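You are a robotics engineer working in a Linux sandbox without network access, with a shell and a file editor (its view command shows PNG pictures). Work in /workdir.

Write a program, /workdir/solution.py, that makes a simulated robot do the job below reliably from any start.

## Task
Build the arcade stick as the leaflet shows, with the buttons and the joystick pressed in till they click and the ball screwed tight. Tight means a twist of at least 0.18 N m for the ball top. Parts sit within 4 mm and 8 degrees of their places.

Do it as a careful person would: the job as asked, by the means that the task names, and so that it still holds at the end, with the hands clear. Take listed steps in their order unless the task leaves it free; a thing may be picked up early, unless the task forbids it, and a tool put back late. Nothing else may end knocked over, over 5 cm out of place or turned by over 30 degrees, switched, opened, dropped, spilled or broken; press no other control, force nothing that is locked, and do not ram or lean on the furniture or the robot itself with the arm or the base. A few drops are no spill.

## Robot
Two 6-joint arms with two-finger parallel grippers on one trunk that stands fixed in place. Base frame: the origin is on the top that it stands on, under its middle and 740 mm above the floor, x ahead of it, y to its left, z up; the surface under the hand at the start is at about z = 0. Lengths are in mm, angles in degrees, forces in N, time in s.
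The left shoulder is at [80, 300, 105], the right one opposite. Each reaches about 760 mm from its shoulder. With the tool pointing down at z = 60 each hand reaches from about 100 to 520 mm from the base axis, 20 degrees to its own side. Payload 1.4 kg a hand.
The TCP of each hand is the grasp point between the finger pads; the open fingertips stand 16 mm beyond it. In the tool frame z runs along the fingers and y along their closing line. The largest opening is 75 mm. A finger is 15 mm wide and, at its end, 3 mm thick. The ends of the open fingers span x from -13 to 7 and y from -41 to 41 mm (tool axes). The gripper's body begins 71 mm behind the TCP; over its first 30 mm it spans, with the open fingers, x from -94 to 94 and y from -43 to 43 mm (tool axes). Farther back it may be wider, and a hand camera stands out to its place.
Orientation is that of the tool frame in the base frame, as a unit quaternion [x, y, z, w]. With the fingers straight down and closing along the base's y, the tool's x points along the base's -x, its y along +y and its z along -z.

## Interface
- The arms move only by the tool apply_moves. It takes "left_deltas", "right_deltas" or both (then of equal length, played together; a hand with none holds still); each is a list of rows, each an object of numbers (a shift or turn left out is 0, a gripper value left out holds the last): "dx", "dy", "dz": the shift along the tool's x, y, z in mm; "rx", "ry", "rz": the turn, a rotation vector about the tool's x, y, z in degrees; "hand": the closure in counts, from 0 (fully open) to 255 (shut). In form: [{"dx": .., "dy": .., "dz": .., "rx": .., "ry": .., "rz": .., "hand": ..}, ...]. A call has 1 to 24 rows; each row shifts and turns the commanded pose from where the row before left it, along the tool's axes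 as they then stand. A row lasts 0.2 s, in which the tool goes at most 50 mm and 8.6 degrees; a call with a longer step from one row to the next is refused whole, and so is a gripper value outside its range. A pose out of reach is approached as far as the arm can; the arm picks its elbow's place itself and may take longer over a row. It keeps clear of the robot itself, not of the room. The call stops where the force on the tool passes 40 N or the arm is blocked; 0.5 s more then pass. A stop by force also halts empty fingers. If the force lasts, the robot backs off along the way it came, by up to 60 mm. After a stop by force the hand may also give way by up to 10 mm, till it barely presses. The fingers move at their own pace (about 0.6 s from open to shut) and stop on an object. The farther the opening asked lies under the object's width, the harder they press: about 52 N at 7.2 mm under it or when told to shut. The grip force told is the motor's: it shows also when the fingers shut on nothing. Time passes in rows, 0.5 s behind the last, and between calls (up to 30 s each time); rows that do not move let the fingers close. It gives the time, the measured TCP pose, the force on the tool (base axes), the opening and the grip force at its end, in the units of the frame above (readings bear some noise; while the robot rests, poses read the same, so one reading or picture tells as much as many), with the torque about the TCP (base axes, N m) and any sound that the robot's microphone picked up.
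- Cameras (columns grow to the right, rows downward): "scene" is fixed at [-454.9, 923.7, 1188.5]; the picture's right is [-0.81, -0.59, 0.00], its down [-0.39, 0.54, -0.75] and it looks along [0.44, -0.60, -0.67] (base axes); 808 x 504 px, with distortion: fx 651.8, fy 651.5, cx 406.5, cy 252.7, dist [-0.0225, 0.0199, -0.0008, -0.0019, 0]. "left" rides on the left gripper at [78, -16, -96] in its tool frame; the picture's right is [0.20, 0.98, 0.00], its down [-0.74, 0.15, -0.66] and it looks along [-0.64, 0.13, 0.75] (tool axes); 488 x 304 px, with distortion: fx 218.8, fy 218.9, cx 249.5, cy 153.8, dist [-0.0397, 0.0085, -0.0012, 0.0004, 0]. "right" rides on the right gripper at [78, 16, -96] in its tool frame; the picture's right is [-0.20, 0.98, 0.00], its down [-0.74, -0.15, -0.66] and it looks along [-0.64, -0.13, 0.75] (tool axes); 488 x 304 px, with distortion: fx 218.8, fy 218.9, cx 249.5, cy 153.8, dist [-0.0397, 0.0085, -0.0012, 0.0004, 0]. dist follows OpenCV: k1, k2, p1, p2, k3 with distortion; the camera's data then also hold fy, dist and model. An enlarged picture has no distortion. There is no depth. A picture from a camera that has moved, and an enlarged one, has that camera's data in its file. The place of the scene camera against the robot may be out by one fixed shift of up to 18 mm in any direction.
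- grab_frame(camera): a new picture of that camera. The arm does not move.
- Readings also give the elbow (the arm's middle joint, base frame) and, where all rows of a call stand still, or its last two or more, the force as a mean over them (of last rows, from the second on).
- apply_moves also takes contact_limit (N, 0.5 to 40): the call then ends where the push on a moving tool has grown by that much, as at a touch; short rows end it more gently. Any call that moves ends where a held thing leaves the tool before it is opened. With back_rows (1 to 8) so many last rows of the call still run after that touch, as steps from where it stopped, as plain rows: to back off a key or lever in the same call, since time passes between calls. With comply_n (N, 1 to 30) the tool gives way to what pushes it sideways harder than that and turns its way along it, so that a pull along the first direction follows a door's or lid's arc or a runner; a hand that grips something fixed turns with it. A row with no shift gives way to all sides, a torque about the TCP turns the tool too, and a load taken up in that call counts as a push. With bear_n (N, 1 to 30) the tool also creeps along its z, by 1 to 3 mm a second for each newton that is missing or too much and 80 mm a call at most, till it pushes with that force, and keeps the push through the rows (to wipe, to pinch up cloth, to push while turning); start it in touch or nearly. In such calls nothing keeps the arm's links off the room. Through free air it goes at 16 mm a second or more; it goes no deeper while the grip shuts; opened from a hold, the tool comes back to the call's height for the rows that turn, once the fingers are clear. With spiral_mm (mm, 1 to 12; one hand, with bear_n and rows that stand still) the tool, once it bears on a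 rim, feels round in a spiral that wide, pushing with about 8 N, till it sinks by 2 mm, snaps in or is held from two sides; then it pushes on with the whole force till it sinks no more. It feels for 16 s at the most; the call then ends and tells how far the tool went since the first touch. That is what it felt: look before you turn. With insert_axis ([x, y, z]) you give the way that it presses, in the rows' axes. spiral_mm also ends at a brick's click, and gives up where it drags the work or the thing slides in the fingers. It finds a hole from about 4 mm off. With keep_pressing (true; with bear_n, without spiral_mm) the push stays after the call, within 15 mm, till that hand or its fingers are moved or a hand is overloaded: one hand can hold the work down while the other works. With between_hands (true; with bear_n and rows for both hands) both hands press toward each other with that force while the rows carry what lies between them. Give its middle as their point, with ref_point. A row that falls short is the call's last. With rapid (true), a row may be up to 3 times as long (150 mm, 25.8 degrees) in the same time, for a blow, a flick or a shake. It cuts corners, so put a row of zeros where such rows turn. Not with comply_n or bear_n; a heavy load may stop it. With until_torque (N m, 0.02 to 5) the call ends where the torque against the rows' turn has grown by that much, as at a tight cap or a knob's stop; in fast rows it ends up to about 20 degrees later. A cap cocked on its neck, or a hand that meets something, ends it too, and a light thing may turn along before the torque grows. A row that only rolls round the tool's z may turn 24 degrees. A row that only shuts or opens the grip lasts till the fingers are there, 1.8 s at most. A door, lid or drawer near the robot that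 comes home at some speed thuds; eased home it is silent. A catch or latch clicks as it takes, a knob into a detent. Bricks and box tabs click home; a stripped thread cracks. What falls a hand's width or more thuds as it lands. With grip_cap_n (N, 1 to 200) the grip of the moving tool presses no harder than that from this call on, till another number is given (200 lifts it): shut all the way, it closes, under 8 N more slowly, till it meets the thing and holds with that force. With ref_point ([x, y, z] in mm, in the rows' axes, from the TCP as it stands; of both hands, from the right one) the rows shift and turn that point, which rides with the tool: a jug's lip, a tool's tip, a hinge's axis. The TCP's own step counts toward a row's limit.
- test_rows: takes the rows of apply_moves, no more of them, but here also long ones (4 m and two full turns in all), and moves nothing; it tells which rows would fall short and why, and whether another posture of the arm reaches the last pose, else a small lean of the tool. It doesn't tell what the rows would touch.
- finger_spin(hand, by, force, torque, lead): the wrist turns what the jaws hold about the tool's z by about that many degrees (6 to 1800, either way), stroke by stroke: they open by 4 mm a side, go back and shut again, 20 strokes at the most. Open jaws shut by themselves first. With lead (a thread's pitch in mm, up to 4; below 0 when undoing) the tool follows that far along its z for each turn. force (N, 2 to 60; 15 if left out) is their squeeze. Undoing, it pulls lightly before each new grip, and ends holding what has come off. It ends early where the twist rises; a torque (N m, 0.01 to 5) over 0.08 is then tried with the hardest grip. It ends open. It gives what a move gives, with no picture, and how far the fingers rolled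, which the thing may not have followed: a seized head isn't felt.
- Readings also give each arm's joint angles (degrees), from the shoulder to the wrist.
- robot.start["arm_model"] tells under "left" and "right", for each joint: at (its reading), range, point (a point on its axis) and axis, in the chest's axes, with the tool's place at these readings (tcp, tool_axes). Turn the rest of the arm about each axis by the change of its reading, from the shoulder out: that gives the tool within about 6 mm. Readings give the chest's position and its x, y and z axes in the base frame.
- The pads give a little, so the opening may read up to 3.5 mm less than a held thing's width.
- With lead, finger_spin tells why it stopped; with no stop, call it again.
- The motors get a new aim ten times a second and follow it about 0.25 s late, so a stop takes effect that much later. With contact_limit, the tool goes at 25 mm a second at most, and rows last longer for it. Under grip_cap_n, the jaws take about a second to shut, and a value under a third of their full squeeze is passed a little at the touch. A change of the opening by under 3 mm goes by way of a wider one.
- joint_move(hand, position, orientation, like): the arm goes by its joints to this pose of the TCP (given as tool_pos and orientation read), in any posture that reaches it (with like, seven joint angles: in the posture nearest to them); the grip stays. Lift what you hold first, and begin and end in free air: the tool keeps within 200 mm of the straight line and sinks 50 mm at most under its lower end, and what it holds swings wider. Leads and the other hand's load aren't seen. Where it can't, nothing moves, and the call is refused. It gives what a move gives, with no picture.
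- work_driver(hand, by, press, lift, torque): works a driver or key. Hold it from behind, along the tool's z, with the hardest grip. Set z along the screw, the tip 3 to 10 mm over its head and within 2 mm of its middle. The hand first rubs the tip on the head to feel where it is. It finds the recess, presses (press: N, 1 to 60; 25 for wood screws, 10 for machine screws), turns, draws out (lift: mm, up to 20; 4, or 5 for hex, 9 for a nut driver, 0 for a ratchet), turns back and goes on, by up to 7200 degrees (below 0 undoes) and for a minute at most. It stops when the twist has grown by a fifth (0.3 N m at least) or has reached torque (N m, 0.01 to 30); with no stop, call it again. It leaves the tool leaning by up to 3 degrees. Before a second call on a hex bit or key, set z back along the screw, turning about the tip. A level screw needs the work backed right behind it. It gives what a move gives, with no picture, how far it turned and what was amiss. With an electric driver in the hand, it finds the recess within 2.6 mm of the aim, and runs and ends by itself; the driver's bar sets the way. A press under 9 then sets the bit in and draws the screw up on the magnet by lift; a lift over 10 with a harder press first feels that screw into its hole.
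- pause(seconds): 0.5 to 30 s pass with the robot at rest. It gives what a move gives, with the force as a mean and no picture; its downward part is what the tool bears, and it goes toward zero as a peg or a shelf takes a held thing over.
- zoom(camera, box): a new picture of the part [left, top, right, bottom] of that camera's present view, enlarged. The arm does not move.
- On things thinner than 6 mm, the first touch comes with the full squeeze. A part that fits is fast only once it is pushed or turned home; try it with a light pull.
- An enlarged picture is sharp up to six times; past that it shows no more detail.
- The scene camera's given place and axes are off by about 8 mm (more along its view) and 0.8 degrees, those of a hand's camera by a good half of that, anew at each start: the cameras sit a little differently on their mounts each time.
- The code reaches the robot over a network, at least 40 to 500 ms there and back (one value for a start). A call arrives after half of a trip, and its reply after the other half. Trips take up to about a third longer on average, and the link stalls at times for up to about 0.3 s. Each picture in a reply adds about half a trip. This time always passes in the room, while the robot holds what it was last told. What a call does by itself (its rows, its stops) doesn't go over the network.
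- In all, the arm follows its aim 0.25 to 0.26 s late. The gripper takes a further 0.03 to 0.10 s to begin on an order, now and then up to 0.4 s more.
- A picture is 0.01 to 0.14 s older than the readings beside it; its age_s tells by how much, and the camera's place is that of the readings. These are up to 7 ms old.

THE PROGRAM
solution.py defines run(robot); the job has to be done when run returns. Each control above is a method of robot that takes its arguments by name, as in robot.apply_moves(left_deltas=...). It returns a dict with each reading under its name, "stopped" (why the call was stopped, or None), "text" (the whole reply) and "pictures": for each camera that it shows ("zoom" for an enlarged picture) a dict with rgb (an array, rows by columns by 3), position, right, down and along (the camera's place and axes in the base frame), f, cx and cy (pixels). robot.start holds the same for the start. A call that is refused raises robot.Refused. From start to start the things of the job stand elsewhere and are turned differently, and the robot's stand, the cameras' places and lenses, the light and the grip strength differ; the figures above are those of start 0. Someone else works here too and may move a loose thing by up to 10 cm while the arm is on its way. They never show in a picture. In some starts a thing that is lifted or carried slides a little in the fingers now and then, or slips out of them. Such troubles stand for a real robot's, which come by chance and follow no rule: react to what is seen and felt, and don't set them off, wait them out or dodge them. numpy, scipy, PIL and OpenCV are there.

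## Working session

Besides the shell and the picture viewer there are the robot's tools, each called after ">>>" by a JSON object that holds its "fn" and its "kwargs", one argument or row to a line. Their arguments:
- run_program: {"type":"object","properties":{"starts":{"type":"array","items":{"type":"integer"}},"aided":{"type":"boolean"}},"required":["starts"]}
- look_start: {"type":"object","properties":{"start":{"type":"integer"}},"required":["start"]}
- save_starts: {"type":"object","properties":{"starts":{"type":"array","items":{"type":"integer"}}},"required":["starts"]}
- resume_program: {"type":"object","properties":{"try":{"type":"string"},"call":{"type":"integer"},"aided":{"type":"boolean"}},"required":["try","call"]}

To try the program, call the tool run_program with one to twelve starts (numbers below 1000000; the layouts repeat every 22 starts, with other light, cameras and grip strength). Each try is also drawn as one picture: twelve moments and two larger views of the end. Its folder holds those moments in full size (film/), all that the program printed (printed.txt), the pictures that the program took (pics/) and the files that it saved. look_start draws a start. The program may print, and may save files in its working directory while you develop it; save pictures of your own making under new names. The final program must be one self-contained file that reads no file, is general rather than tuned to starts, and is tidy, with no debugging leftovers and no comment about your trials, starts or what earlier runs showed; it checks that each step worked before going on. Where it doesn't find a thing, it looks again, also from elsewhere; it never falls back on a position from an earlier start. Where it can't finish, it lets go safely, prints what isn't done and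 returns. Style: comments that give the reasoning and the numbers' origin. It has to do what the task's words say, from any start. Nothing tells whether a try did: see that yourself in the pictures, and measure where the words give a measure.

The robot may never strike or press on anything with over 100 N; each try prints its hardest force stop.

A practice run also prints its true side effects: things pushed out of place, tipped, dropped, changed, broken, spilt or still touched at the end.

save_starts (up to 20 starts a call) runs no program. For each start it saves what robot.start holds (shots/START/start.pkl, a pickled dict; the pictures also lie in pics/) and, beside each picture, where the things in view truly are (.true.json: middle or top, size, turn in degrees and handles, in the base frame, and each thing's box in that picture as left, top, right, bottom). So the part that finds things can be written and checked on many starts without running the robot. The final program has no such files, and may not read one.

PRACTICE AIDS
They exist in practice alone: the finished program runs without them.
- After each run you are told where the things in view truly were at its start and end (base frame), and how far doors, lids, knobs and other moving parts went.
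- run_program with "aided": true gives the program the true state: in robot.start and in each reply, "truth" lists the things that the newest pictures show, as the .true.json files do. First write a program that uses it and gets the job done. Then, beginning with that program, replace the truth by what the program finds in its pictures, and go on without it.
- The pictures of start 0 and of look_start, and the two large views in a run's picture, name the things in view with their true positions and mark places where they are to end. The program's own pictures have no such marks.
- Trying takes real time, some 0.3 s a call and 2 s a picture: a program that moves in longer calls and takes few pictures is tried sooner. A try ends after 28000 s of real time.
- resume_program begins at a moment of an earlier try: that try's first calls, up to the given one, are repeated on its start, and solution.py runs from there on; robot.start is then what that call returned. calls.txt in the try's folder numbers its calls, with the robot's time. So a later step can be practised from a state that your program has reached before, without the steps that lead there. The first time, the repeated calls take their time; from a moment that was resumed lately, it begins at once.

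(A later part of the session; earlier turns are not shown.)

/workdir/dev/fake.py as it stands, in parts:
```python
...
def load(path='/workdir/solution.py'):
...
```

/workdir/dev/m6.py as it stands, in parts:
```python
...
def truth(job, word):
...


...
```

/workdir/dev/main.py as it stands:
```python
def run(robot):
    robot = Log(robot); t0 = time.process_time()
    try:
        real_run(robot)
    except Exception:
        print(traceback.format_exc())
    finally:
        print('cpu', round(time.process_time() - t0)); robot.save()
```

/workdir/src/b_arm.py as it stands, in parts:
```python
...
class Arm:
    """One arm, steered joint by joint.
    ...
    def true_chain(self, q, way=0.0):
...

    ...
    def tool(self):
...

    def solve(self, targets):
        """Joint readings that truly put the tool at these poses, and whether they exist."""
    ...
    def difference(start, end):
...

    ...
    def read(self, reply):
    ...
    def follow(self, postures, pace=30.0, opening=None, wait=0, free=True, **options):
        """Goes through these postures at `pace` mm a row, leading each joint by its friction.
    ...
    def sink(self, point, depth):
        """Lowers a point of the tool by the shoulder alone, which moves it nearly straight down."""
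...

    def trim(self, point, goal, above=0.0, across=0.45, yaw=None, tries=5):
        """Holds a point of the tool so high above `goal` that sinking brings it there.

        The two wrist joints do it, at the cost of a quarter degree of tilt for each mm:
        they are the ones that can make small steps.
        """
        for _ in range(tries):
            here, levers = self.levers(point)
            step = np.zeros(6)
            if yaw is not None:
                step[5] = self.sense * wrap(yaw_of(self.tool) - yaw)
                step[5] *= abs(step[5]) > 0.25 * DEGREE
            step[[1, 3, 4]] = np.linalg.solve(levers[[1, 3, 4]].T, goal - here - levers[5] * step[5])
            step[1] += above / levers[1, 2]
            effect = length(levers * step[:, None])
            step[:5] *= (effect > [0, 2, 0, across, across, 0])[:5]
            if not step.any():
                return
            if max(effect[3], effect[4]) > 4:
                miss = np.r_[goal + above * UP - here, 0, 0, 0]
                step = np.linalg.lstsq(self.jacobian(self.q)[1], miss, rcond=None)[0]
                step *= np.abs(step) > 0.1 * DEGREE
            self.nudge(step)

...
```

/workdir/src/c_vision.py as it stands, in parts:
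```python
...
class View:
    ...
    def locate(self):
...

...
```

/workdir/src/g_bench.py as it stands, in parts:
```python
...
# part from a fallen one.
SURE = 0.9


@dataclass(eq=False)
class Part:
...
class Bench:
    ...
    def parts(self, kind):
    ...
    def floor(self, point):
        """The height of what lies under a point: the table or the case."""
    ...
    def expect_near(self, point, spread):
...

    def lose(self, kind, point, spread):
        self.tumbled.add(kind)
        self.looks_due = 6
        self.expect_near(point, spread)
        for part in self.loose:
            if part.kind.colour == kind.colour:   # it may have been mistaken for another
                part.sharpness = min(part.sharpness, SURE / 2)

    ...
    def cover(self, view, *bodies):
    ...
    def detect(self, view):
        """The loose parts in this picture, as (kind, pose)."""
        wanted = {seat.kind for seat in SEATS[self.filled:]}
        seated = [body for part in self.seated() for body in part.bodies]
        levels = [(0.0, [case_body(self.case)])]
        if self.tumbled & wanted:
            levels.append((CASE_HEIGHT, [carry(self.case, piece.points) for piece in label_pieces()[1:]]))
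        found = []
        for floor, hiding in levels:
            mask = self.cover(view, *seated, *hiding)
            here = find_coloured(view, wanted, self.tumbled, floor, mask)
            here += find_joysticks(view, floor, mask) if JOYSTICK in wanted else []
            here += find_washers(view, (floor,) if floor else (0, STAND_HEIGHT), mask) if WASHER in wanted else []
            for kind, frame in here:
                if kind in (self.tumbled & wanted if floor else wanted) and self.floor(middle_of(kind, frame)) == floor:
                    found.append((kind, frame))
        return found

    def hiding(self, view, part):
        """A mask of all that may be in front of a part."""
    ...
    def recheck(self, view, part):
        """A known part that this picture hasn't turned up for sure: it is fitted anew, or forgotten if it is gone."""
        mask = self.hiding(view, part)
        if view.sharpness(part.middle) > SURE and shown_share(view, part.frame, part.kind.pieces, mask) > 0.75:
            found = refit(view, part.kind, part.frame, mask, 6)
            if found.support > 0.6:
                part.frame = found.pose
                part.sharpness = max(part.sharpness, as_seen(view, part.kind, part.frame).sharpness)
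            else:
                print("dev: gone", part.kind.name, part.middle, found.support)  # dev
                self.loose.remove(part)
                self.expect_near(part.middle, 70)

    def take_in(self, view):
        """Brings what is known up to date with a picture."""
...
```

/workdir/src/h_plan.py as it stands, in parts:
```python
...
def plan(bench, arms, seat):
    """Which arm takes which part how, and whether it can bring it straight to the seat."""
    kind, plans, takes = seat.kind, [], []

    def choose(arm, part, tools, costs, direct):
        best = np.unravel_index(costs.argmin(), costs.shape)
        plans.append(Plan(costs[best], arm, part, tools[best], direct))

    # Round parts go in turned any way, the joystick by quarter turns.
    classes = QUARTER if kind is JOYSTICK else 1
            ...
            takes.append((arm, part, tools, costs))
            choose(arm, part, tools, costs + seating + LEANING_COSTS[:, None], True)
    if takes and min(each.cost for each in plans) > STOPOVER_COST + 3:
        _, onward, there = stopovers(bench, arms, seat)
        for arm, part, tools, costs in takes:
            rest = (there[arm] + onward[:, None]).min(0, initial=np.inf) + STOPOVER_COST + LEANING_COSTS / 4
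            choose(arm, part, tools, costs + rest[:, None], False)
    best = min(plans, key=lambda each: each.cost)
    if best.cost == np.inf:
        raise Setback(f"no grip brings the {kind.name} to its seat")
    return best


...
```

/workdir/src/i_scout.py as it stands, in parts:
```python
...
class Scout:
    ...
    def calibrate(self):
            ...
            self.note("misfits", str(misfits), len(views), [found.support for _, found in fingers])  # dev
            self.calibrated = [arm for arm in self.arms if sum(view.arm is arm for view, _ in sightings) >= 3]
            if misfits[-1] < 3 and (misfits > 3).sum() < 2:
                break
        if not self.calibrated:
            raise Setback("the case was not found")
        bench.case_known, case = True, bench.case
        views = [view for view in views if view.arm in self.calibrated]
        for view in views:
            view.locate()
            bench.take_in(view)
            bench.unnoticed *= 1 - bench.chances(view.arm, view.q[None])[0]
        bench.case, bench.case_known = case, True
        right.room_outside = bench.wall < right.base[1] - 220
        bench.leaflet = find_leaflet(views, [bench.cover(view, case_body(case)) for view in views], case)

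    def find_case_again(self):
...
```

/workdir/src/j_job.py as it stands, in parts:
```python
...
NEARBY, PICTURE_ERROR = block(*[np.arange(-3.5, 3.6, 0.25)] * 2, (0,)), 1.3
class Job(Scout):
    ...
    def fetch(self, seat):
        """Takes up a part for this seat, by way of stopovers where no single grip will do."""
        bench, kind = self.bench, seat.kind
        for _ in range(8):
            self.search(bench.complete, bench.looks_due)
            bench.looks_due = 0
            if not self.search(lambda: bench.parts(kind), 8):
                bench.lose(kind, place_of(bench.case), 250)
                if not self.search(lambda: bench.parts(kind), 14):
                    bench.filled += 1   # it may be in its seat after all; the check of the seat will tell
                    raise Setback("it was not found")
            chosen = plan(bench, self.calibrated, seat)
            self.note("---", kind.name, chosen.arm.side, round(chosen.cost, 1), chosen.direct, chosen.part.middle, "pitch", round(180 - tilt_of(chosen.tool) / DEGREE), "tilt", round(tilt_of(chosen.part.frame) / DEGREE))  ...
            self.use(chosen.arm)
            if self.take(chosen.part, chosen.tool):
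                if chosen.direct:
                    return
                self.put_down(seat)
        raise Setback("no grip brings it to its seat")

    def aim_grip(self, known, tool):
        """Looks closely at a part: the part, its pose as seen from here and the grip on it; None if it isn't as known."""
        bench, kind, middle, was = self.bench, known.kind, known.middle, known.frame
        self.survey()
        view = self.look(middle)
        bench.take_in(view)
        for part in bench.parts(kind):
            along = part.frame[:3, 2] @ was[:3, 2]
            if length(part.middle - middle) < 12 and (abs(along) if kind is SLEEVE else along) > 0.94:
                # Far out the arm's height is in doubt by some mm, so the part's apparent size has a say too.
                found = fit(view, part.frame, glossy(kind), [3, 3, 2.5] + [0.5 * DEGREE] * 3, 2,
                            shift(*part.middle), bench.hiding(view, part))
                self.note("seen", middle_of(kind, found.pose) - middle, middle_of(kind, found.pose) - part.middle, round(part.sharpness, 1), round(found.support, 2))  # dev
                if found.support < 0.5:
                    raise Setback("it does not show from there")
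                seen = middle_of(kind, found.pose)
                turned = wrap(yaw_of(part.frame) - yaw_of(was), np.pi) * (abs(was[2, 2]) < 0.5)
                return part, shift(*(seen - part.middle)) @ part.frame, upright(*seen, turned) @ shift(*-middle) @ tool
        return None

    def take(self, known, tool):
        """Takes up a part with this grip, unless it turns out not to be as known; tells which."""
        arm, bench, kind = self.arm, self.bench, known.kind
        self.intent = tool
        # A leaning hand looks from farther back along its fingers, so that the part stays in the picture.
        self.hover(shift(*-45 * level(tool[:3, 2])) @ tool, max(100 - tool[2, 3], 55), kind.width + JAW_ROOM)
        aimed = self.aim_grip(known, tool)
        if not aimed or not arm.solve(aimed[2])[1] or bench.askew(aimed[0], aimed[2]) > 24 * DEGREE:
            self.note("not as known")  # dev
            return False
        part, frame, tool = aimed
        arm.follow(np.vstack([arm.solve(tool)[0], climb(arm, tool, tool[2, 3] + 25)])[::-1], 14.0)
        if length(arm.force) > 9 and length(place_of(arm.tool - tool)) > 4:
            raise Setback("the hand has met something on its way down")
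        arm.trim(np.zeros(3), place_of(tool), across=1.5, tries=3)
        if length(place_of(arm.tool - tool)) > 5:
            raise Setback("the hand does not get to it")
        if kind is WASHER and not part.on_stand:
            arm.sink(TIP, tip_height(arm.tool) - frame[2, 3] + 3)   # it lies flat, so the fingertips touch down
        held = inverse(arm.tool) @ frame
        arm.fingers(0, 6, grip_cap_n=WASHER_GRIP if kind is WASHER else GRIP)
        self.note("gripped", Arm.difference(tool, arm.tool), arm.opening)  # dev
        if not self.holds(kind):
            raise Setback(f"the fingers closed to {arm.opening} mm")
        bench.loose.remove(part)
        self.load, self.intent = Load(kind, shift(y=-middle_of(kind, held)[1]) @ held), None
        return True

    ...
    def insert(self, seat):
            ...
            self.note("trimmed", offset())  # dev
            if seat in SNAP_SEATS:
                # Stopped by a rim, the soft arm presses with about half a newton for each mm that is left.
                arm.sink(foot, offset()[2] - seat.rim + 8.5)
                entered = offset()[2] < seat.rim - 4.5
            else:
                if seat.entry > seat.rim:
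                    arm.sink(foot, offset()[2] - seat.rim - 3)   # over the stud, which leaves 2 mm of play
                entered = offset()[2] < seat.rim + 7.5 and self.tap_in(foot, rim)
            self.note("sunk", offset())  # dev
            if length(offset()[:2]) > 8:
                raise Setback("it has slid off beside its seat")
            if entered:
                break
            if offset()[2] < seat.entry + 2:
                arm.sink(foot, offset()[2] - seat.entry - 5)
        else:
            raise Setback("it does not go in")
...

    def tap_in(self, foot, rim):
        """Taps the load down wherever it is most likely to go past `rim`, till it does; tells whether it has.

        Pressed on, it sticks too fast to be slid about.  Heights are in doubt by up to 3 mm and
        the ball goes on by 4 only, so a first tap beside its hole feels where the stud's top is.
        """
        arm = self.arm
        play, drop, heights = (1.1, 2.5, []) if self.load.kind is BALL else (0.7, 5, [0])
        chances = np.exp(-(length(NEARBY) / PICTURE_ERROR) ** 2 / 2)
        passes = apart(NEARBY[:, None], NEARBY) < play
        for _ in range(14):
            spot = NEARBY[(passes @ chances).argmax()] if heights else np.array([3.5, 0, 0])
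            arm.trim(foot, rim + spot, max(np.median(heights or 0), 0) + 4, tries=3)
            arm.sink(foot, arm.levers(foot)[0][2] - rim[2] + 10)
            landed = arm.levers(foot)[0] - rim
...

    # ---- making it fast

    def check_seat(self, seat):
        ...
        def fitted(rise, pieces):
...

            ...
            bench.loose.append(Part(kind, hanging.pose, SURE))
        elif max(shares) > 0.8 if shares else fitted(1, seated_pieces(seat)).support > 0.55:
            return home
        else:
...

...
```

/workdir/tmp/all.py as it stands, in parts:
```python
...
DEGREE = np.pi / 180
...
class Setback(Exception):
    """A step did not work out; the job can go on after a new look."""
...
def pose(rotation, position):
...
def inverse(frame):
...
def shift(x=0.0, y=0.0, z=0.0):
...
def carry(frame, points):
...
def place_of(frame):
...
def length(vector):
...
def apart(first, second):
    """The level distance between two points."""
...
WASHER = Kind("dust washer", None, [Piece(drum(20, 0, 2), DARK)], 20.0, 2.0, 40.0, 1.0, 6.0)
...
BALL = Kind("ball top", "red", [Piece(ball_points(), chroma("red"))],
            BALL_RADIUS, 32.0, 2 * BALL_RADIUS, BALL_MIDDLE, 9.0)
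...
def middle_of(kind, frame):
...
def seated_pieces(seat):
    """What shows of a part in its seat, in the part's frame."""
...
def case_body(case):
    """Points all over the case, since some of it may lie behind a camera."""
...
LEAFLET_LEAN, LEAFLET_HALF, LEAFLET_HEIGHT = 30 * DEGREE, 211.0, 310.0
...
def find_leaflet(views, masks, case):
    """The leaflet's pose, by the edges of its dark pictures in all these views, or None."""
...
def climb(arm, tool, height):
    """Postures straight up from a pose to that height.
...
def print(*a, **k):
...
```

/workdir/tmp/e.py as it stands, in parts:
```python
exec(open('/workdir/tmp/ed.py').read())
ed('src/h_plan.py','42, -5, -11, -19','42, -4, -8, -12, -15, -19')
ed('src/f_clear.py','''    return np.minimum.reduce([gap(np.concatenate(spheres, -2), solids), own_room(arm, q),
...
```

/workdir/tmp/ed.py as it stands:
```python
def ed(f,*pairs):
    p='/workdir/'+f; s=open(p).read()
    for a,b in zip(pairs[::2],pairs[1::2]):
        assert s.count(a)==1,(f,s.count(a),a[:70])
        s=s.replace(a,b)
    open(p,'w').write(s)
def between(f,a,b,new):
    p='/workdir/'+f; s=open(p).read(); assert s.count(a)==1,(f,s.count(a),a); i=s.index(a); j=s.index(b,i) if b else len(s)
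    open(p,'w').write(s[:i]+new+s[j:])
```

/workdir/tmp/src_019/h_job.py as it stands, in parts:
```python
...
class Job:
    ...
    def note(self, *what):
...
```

```bash
cd /workdir; cat > tmp/e1.py <<'E'
exec(open('/workdir/tmp/ed.py').read())
ed('src/b_arm.py','''    def trim(self, point''','''    def poise(self, tool, point, depth):
        """Goes to where sinking a point of the tool by `depth` brings the tool to this pose."""
        q = self.solve(tool)[0]
        _, axes, points = self.true_chain(q)
        q[1] += depth / np.cross(axes[1], carry(tool, [point])[0] - points[1])[2]
        self.follow(q[None], 8.0, free=False)

    def trim(self, point''')
between('src/j_job.py','    def tap_in(','    # ---- making it fast','''    def tap_in(self, tool, rim):
        """Taps the load down wherever it is most likely to go past `rim`, till it does; tells whether it has.

        Pressed on, it sticks too fast to be slid about.  Heights are in doubt by up to 4 mm and
        the ball goes on by 4 only, so a first tap beside its hole feels where the stud's top is.
        """
        arm, foot = self.arm, place_of(self.load.held)
        play, drop, heights = (1.1, 2.5, []) if self.load.kind is BALL else (0.7, 5, [0])
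        chances = np.exp(-(length(NEARBY) / PICTURE_ERROR) ** 2 / 2)
        passes = apart(NEARBY[:, None], NEARBY) < play
        for _ in range(14):
            spot = NEARBY[(passes @ chances).argmax()] if heights else np.array([3.5, 0, 0])
            top = np.median(heights or -4)
            # Near the arm's own column, each mm of sinking tilts the hand by half a degree.
            if length(Arm.difference(tool, arm.tool)[3:5]) > 4.5 * DEGREE:
                arm.poise(shift(z=top) @ tool, foot, max(-top, 0) + 4)
            arm.trim(foot, rim + spot, max(top, 0) + 4, tries=3)
            start, levers = arm.levers(foot)
            # Half a degree is added for the shoulder's friction.
            arm.sink(foot, start[2] - rim[2] - top + drop + 1 + abs(levers[1, 2]) * 0.5 * DEGREE)
            landed = arm.levers(foot)[0] - rim
            self.note("tap", np.r_[landed, Arm.difference(tool, arm.tool)[3:]], spot[:2])  # dev
            if apart(landed, spot) > 3.5:
                continue   # it has slid off sideways
            if heights and landed[2] < top - drop:
                return True
            heights.append(landed[2])
            chances[apart(NEARBY, landed) < play] *= 0.15
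        return False

''')
ed('src/j_job.py','''self.tap_in(foot, rim)
''','''self.tap_in(shift(z=seat.rim) @ tool, rim)
''',
'''            if apart(landed, spot) > 3.5:
                continue   # it has slid off sideways
            if heights and landed[2] < top - drop:
                return True
            heights.append(landed[2])
            chances[apart(NEARBY, landed) < play] *= 0.15
''','''            touched = start - rim + levers[1] / levers[1, 2] * (top + rim[2] - start[2])
            if apart(landed, touched) < 3.5:   # else it has slid off sideways
                if heights and landed[2] < top - drop:
                    return True
                heights.append(landed[2])
            for tried in (touched, landed):
                chances[apart(NEARBY, tried) < play] *= 0.4
''',
'''        elif max(shares) > 0.8 if shares else fitted(1, seated_pieces(seat)).support > 0.55:
''','''        elif max(shares, default=0) > 0.8 or fitted(1, seated_pieces(seat)).support > (0.7 if shares else 0.55):
''',
'''                if found.support < 0.5:
                    raise Setback("it does not show from there")''','''                if found.support < LEAST_SUPPORT:
                    raise Setback("it does not show from there")''',
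'''            self.note("not as known")  # dev
            return False
''','''            self.note("not as known")  # dev
            bench.shunned += [(arm, tool)] * (not aimed)   # if it only shows badly from here, another view will help
            return False
''',
'''        arm.follow(np.vstack([arm.solve(tool)[0], climb(arm, tool, tool[2, 3] + 25)])[::-1], 14.0)
''','''        # At speed the wrist trails the elbow by some mm, so the hand halts above the part and goes on slowly.
        way = np.vstack([arm.solve(tool)[0], climb(arm, tool, tool[2, 3] + 25)])[::-1]
        arm.follow(way[:1], 14.0)
        arm.follow(way, 5.0)
''',
'''            chosen = plan(bench, self.calibrated, seat)
''','''            chosen = plan(bench, self.calibrated, seat)
            if not chosen:
                for part in bench.parts(kind):   # it may have been seen wrongly
                    bench.forget(part)
                break
''')
ed('src/h_plan.py','''    if best.cost == np.inf:
        raise Setback(f"no grip brings the {kind.name} to its seat")
    return best
''','''    return best if best.cost < np.inf else None
''','''and whether it can bring it straight to the seat."""''','''and whether it can bring it straight to the seat; None if none can."""''')
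ed('src/g_bench.py','''SURE = 0.9
''','''SURE = 0.9
# The black washer's own shadow can swallow half of its outline; where it is gone, chance edges make up a third.
LEAST_SUPPORT = 0.4
''','''            if found.support > 0.6:
                part.frame''','''            if found.support > (LEAST_SUPPORT if part.kind is WASHER else 0.6):
                part.frame''',
'''                self.loose.remove(part)
                self.expect_near(part.middle, 70)
''','''                self.forget(part)
''',
'''    def lose(self''','''    def forget(self, part):
        self.loose.remove(part)
        self.expect_near(part.middle, 70)

    def lose(self''',
'''                if kind in (self.tumbled & wanted if floor else wanted) and self.floor(middle_of(kind, frame)) == floor:
                    found.append((kind, frame))
        return found
''','''                if kind in (self.tumbled & wanted if floor else wanted) and self.floor(middle_of(kind, frame)) == floor:
                    found.append((kind, frame))
        # What seems to lie farther out than the leaflets stand is one of their pictures.
        return [(kind, frame) for kind, frame in found if frame[0, 3] < 540]
''')
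E
python3 tmp/e1.py; python3 dev/build.py dev/main.py; cat dev/fk.sh; cat dev/m6.py; ls dev
```

```text
#!/bin/bash
# usage: fk.sh "layout seed opts" ...
cd /workdir; i=0
printf '%s\n' "$@" | OMP_NUM_THREADS=1 OPENBLAS_NUM_THREADS=1 xargs -P2 -I{} sh -c 'python3 dev/fake.py {} > "tmp/fake/$(echo {} | tr " " _).txt" 2>&1'
for a in "$@"; do grep -E -- "${PAT:-^The|Giving|Error|File|RESULT|put down|dev:|WORLD}" "tmp/fake/$(echo $a | tr ' ' _).txt" | cut -c1-170; done
def line_up(job, seat, home, dither):
    arm = job.arm
    case = job.bench.case
    arm.go(case @ home @ shift(z=seat.entry + 5) @ inverse(job.load.held), 8.0)
    view = job.look(place_of(arm.tool @ job.load.held))
    job.see_load(view, 2)
    case = job.see_case(view, 3)
    foot = place_of(job.load.held)
    offset = lambda: untwist(inverse(case @ home) @ arm.tool @ job.load.held)
    arm.trim(foot, carry(case @ home, [dither + seat.rim * UP])[0], seat.entry + 3.5 - seat.rim, 0.7)
    job.note("trimmed", offset())
    return foot, offset, carry(case @ home, [seat.rim * UP])[0]


def truth(job, word):
    r = job.link.call('grab_frame', camera=job.arm.side)
    print('      true', [(t['centre'], t['tilt']) for t in r.get('truth', []) if word in t['name']], [(t['centre'], t['yaw']) for t in r.get('truth', []) if 'case' in t['name']])


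def run(robot):
    robot = Log(robot); now = robot.start
    try:
        job, _ = load_state(robot, CHECKPOINT)
        job.arm.read(now)
        for seat in SEATS[job.bench.done:]:
            word = seat.kind.name.split()[-1].replace('top', 'ball')
            job.fetch(seat)
            arm, bench = job.arm, job.bench
            homes = upright(*seat.place, YAWS)
            costs = seating_costs(bench, arm, seat, bench.case @ homes @ inverse(job.load.held))
            home = homes[costs.argmin()]
            job.hover(bench.case @ home @ inverse(job.load.held), seat.entry + 20)
            view = job.look(); job.see_load(view, 4); job.see_case(view, 5)
            for trial in range(4):
                print('=== trial', trial)
                a = trial * 2.4
                foot, offset, rim = line_up(job, seat, home, 0.0 * np.array([np.cos(a), np.sin(a), 0]))
                if seat.entry > seat.rim: arm.sink(foot, offset()[2] - seat.rim - 3)
                job.note('on stud', offset())
                ok = job.tap_in(foot, rim + (trial > 0) * np.array([np.cos(a), np.sin(a), 0]))
                job.note('tapped', offset(), ok)
                truth(job, word)
                if seat is BALL_SEAT: arm.pinned(foot)
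                arm.sink(foot, offset()[2] - seat.entry - 6)
                job.note('up', offset())
            job.insert(seat)
            checkpoint(job, 'in')
            job.fasten(seat)
            bench.done += 1
            checkpoint(job, 'seat')
        truth(job, 'ball')
        job.withdraw()
    except Exception:
        print(traceback.format_exc())
    finally:
        robot.save()
at.py
build.py
e1.py
e2.py
e3.py
e4.py
e5.py
fake.py
fk.sh
kin0.py
lg.py
lib.py
m1.py
m2.py
m3.py
m4.py
m5.py
m6.py
main.py
replay.py
views.py
vis0.py
```

```bash
cd /workdir; timeout 500 dev/fk.sh "9 1" "10 2"; grep " tap " tmp/fake/9_1.txt | cut -c1-130 | head -20
```

```text
dev: leaflet [ 528.5 -235.3    0.8] 0.38
The green button: it was not found.
The green button: it is not in its seat.
The green button: it was not found.
The green button: it is not in its seat.
The green button: it was not found.
The green button: it is not in its seat.
The green button: it was not found.
The green button: it is not in its seat.
Giving up: the green button could not be fitted.
RESULT ['9', '1'] t 748 ['dust washer', 'shaft sleeve', 'joystick', 'ball top', 'blue button', 'green button', 'red button', 'yellow button']
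dev: leaflet [524.  -37.3   0. ] 0.37
The shaft sleeve: it does not show from there.
The arcade stick is built.
RESULT ['10', '2'] t 835 []
```

```bash
cd /workdir; python3 - <<'E'
import pickle
T=pickle.load(open('tmp/truth.pkl','rb'))
print([(t['name'],t['centre']) for t in T[9] if 'green' in t['name']])
E
grep -n "green" tmp/fake/9_1.txt | head -5 | cut -c1-120; grep -n "\-\-\- green" runs/030_start141/notes.txt | cut -c1-120; grep "search" tmp/fake/9_1.txt | head -12
```

```text
[('green arcade button', [464.0, -380.0, 15.0]), ('green arcade button', [577.0, -493.0, 15.0])]
68: 250.2 [142] --- green button right 1.9 True [ 467.6 -374.7   15. ] pitch 0 tilt 0
118:The green button: it was not found.
123:The green button: it is not in its seat.
153:The green button: it was not found.
158:The green button: it is not in its seat.
60: 231.7 [128] --- green button right 1.8 True [ 451.1 -380.5   15. ] pitch 0 tilt 0
88: 291.9 [170] --- green button right 11.3 False [ 565.8 -494.    15. ] pitch 42 tilt 0
94: 323.5 [186] --- green button right 1.3 True [ 237.  -480.7   15. ] pitch 0 tilt 0
  86.8 [39] search right 9.73 13
  92.0 [46] search right 7.12 13
  95.0 [49] search right 4.38 13
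  98.8 [53] search right 3.65 13
 104.2 [57] search right 2.0 13
 109.8 [59] search right 2.55 13
 113.2 [61] search right 1.39 13
 116.6 [63] search right 1.44 13
 310.0 [178] search right 1.5 7
 312.8 [180] search right 1.04 7
 317.0 [182] search right 0.94 7
 320.4 [184] search right 0.82 7grep: warning: stray \ before -
grep: warning: stray \ before -
```

```bash
cd /workdir; cat > tmp/e1.py <<'E'
exec(open('/workdir/tmp/ed.py').read())
ed('src/g_bench.py','''        # What seems to lie farther out than the leaflets stand is one of their pictures.
        return [(kind, frame) for kind, frame in found if frame[0, 3] < 540]
''','''        return [(kind, frame) for kind, frame in found if not self.pictured(view, middle_of(kind, frame))]

    def pictured(self, view, point):
        """What seems to lie behind the leaflet is one of its pictures."""
        if self.leaflet is None:
            return False
        eye, point = carry(inverse(self.leaflet), [view.eye, point])
        return point[0] > 0 and abs(np.interp(0, (eye[0], point[0]), (eye[1], point[1]))) < LEAFLET_HALF
''')
ed('src/i_scout.py','''        for view in views:
            view.locate()
            bench.take_in(view)
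''','''        for view in views:
            view.locate()
        bench.leaflet = find_leaflet(views, [bench.cover(view, case_body(case)) for view in views], case)
        for view in views:
            bench.take_in(view)
''','''        right.room_outside = bench.wall < right.base[1] - 220
        bench.leaflet = find_leaflet(views, [bench.cover(view, case_body(case)) for view in views], case)
''','''        right.room_outside = bench.wall < right.base[1] - 220
''')
E
python3 tmp/e1.py; python3 dev/build.py dev/main.py; timeout 500 dev/fk.sh "9 1" "11 2"; grep " tap " tmp/fake/9_1.txt | cut -c1-130 | head -20
```

```text
dev: leaflet [ 528.5 -235.3    0.8] 0.38
The arcade stick is built.
RESULT ['9', '1'] t 770 []
dev: leaflet [ 525.5 -144.4    0.8] 0.37
dev: gone shaft sleeve [466.3  56.1  15.5] 0.5769230769230769
The shaft sleeve: it does not go in.
The arcade stick is built.
RESULT ['11', '2'] t 835 []
 484.8 [277] tap [-0.9  0.2 -6.9  0.   3.5  0. ] [0. 0.] F [0. 0. 0.]
 517.7 [297] tap [-0.8  0.2 -6.8  0.1  3.4  0. ] [0. 0.] F [0. 0. 0.]
 545.5 [314] tap [3.6 0.2 0.7 0.1 1.  0.1] [3.5 0. ] F [0. 0. 0.]
 552.4 [320] tap [-0.2  0.3 -3.7  0.1  4.2  0.1] [0. 0.] F [0. 0. 0.]
```

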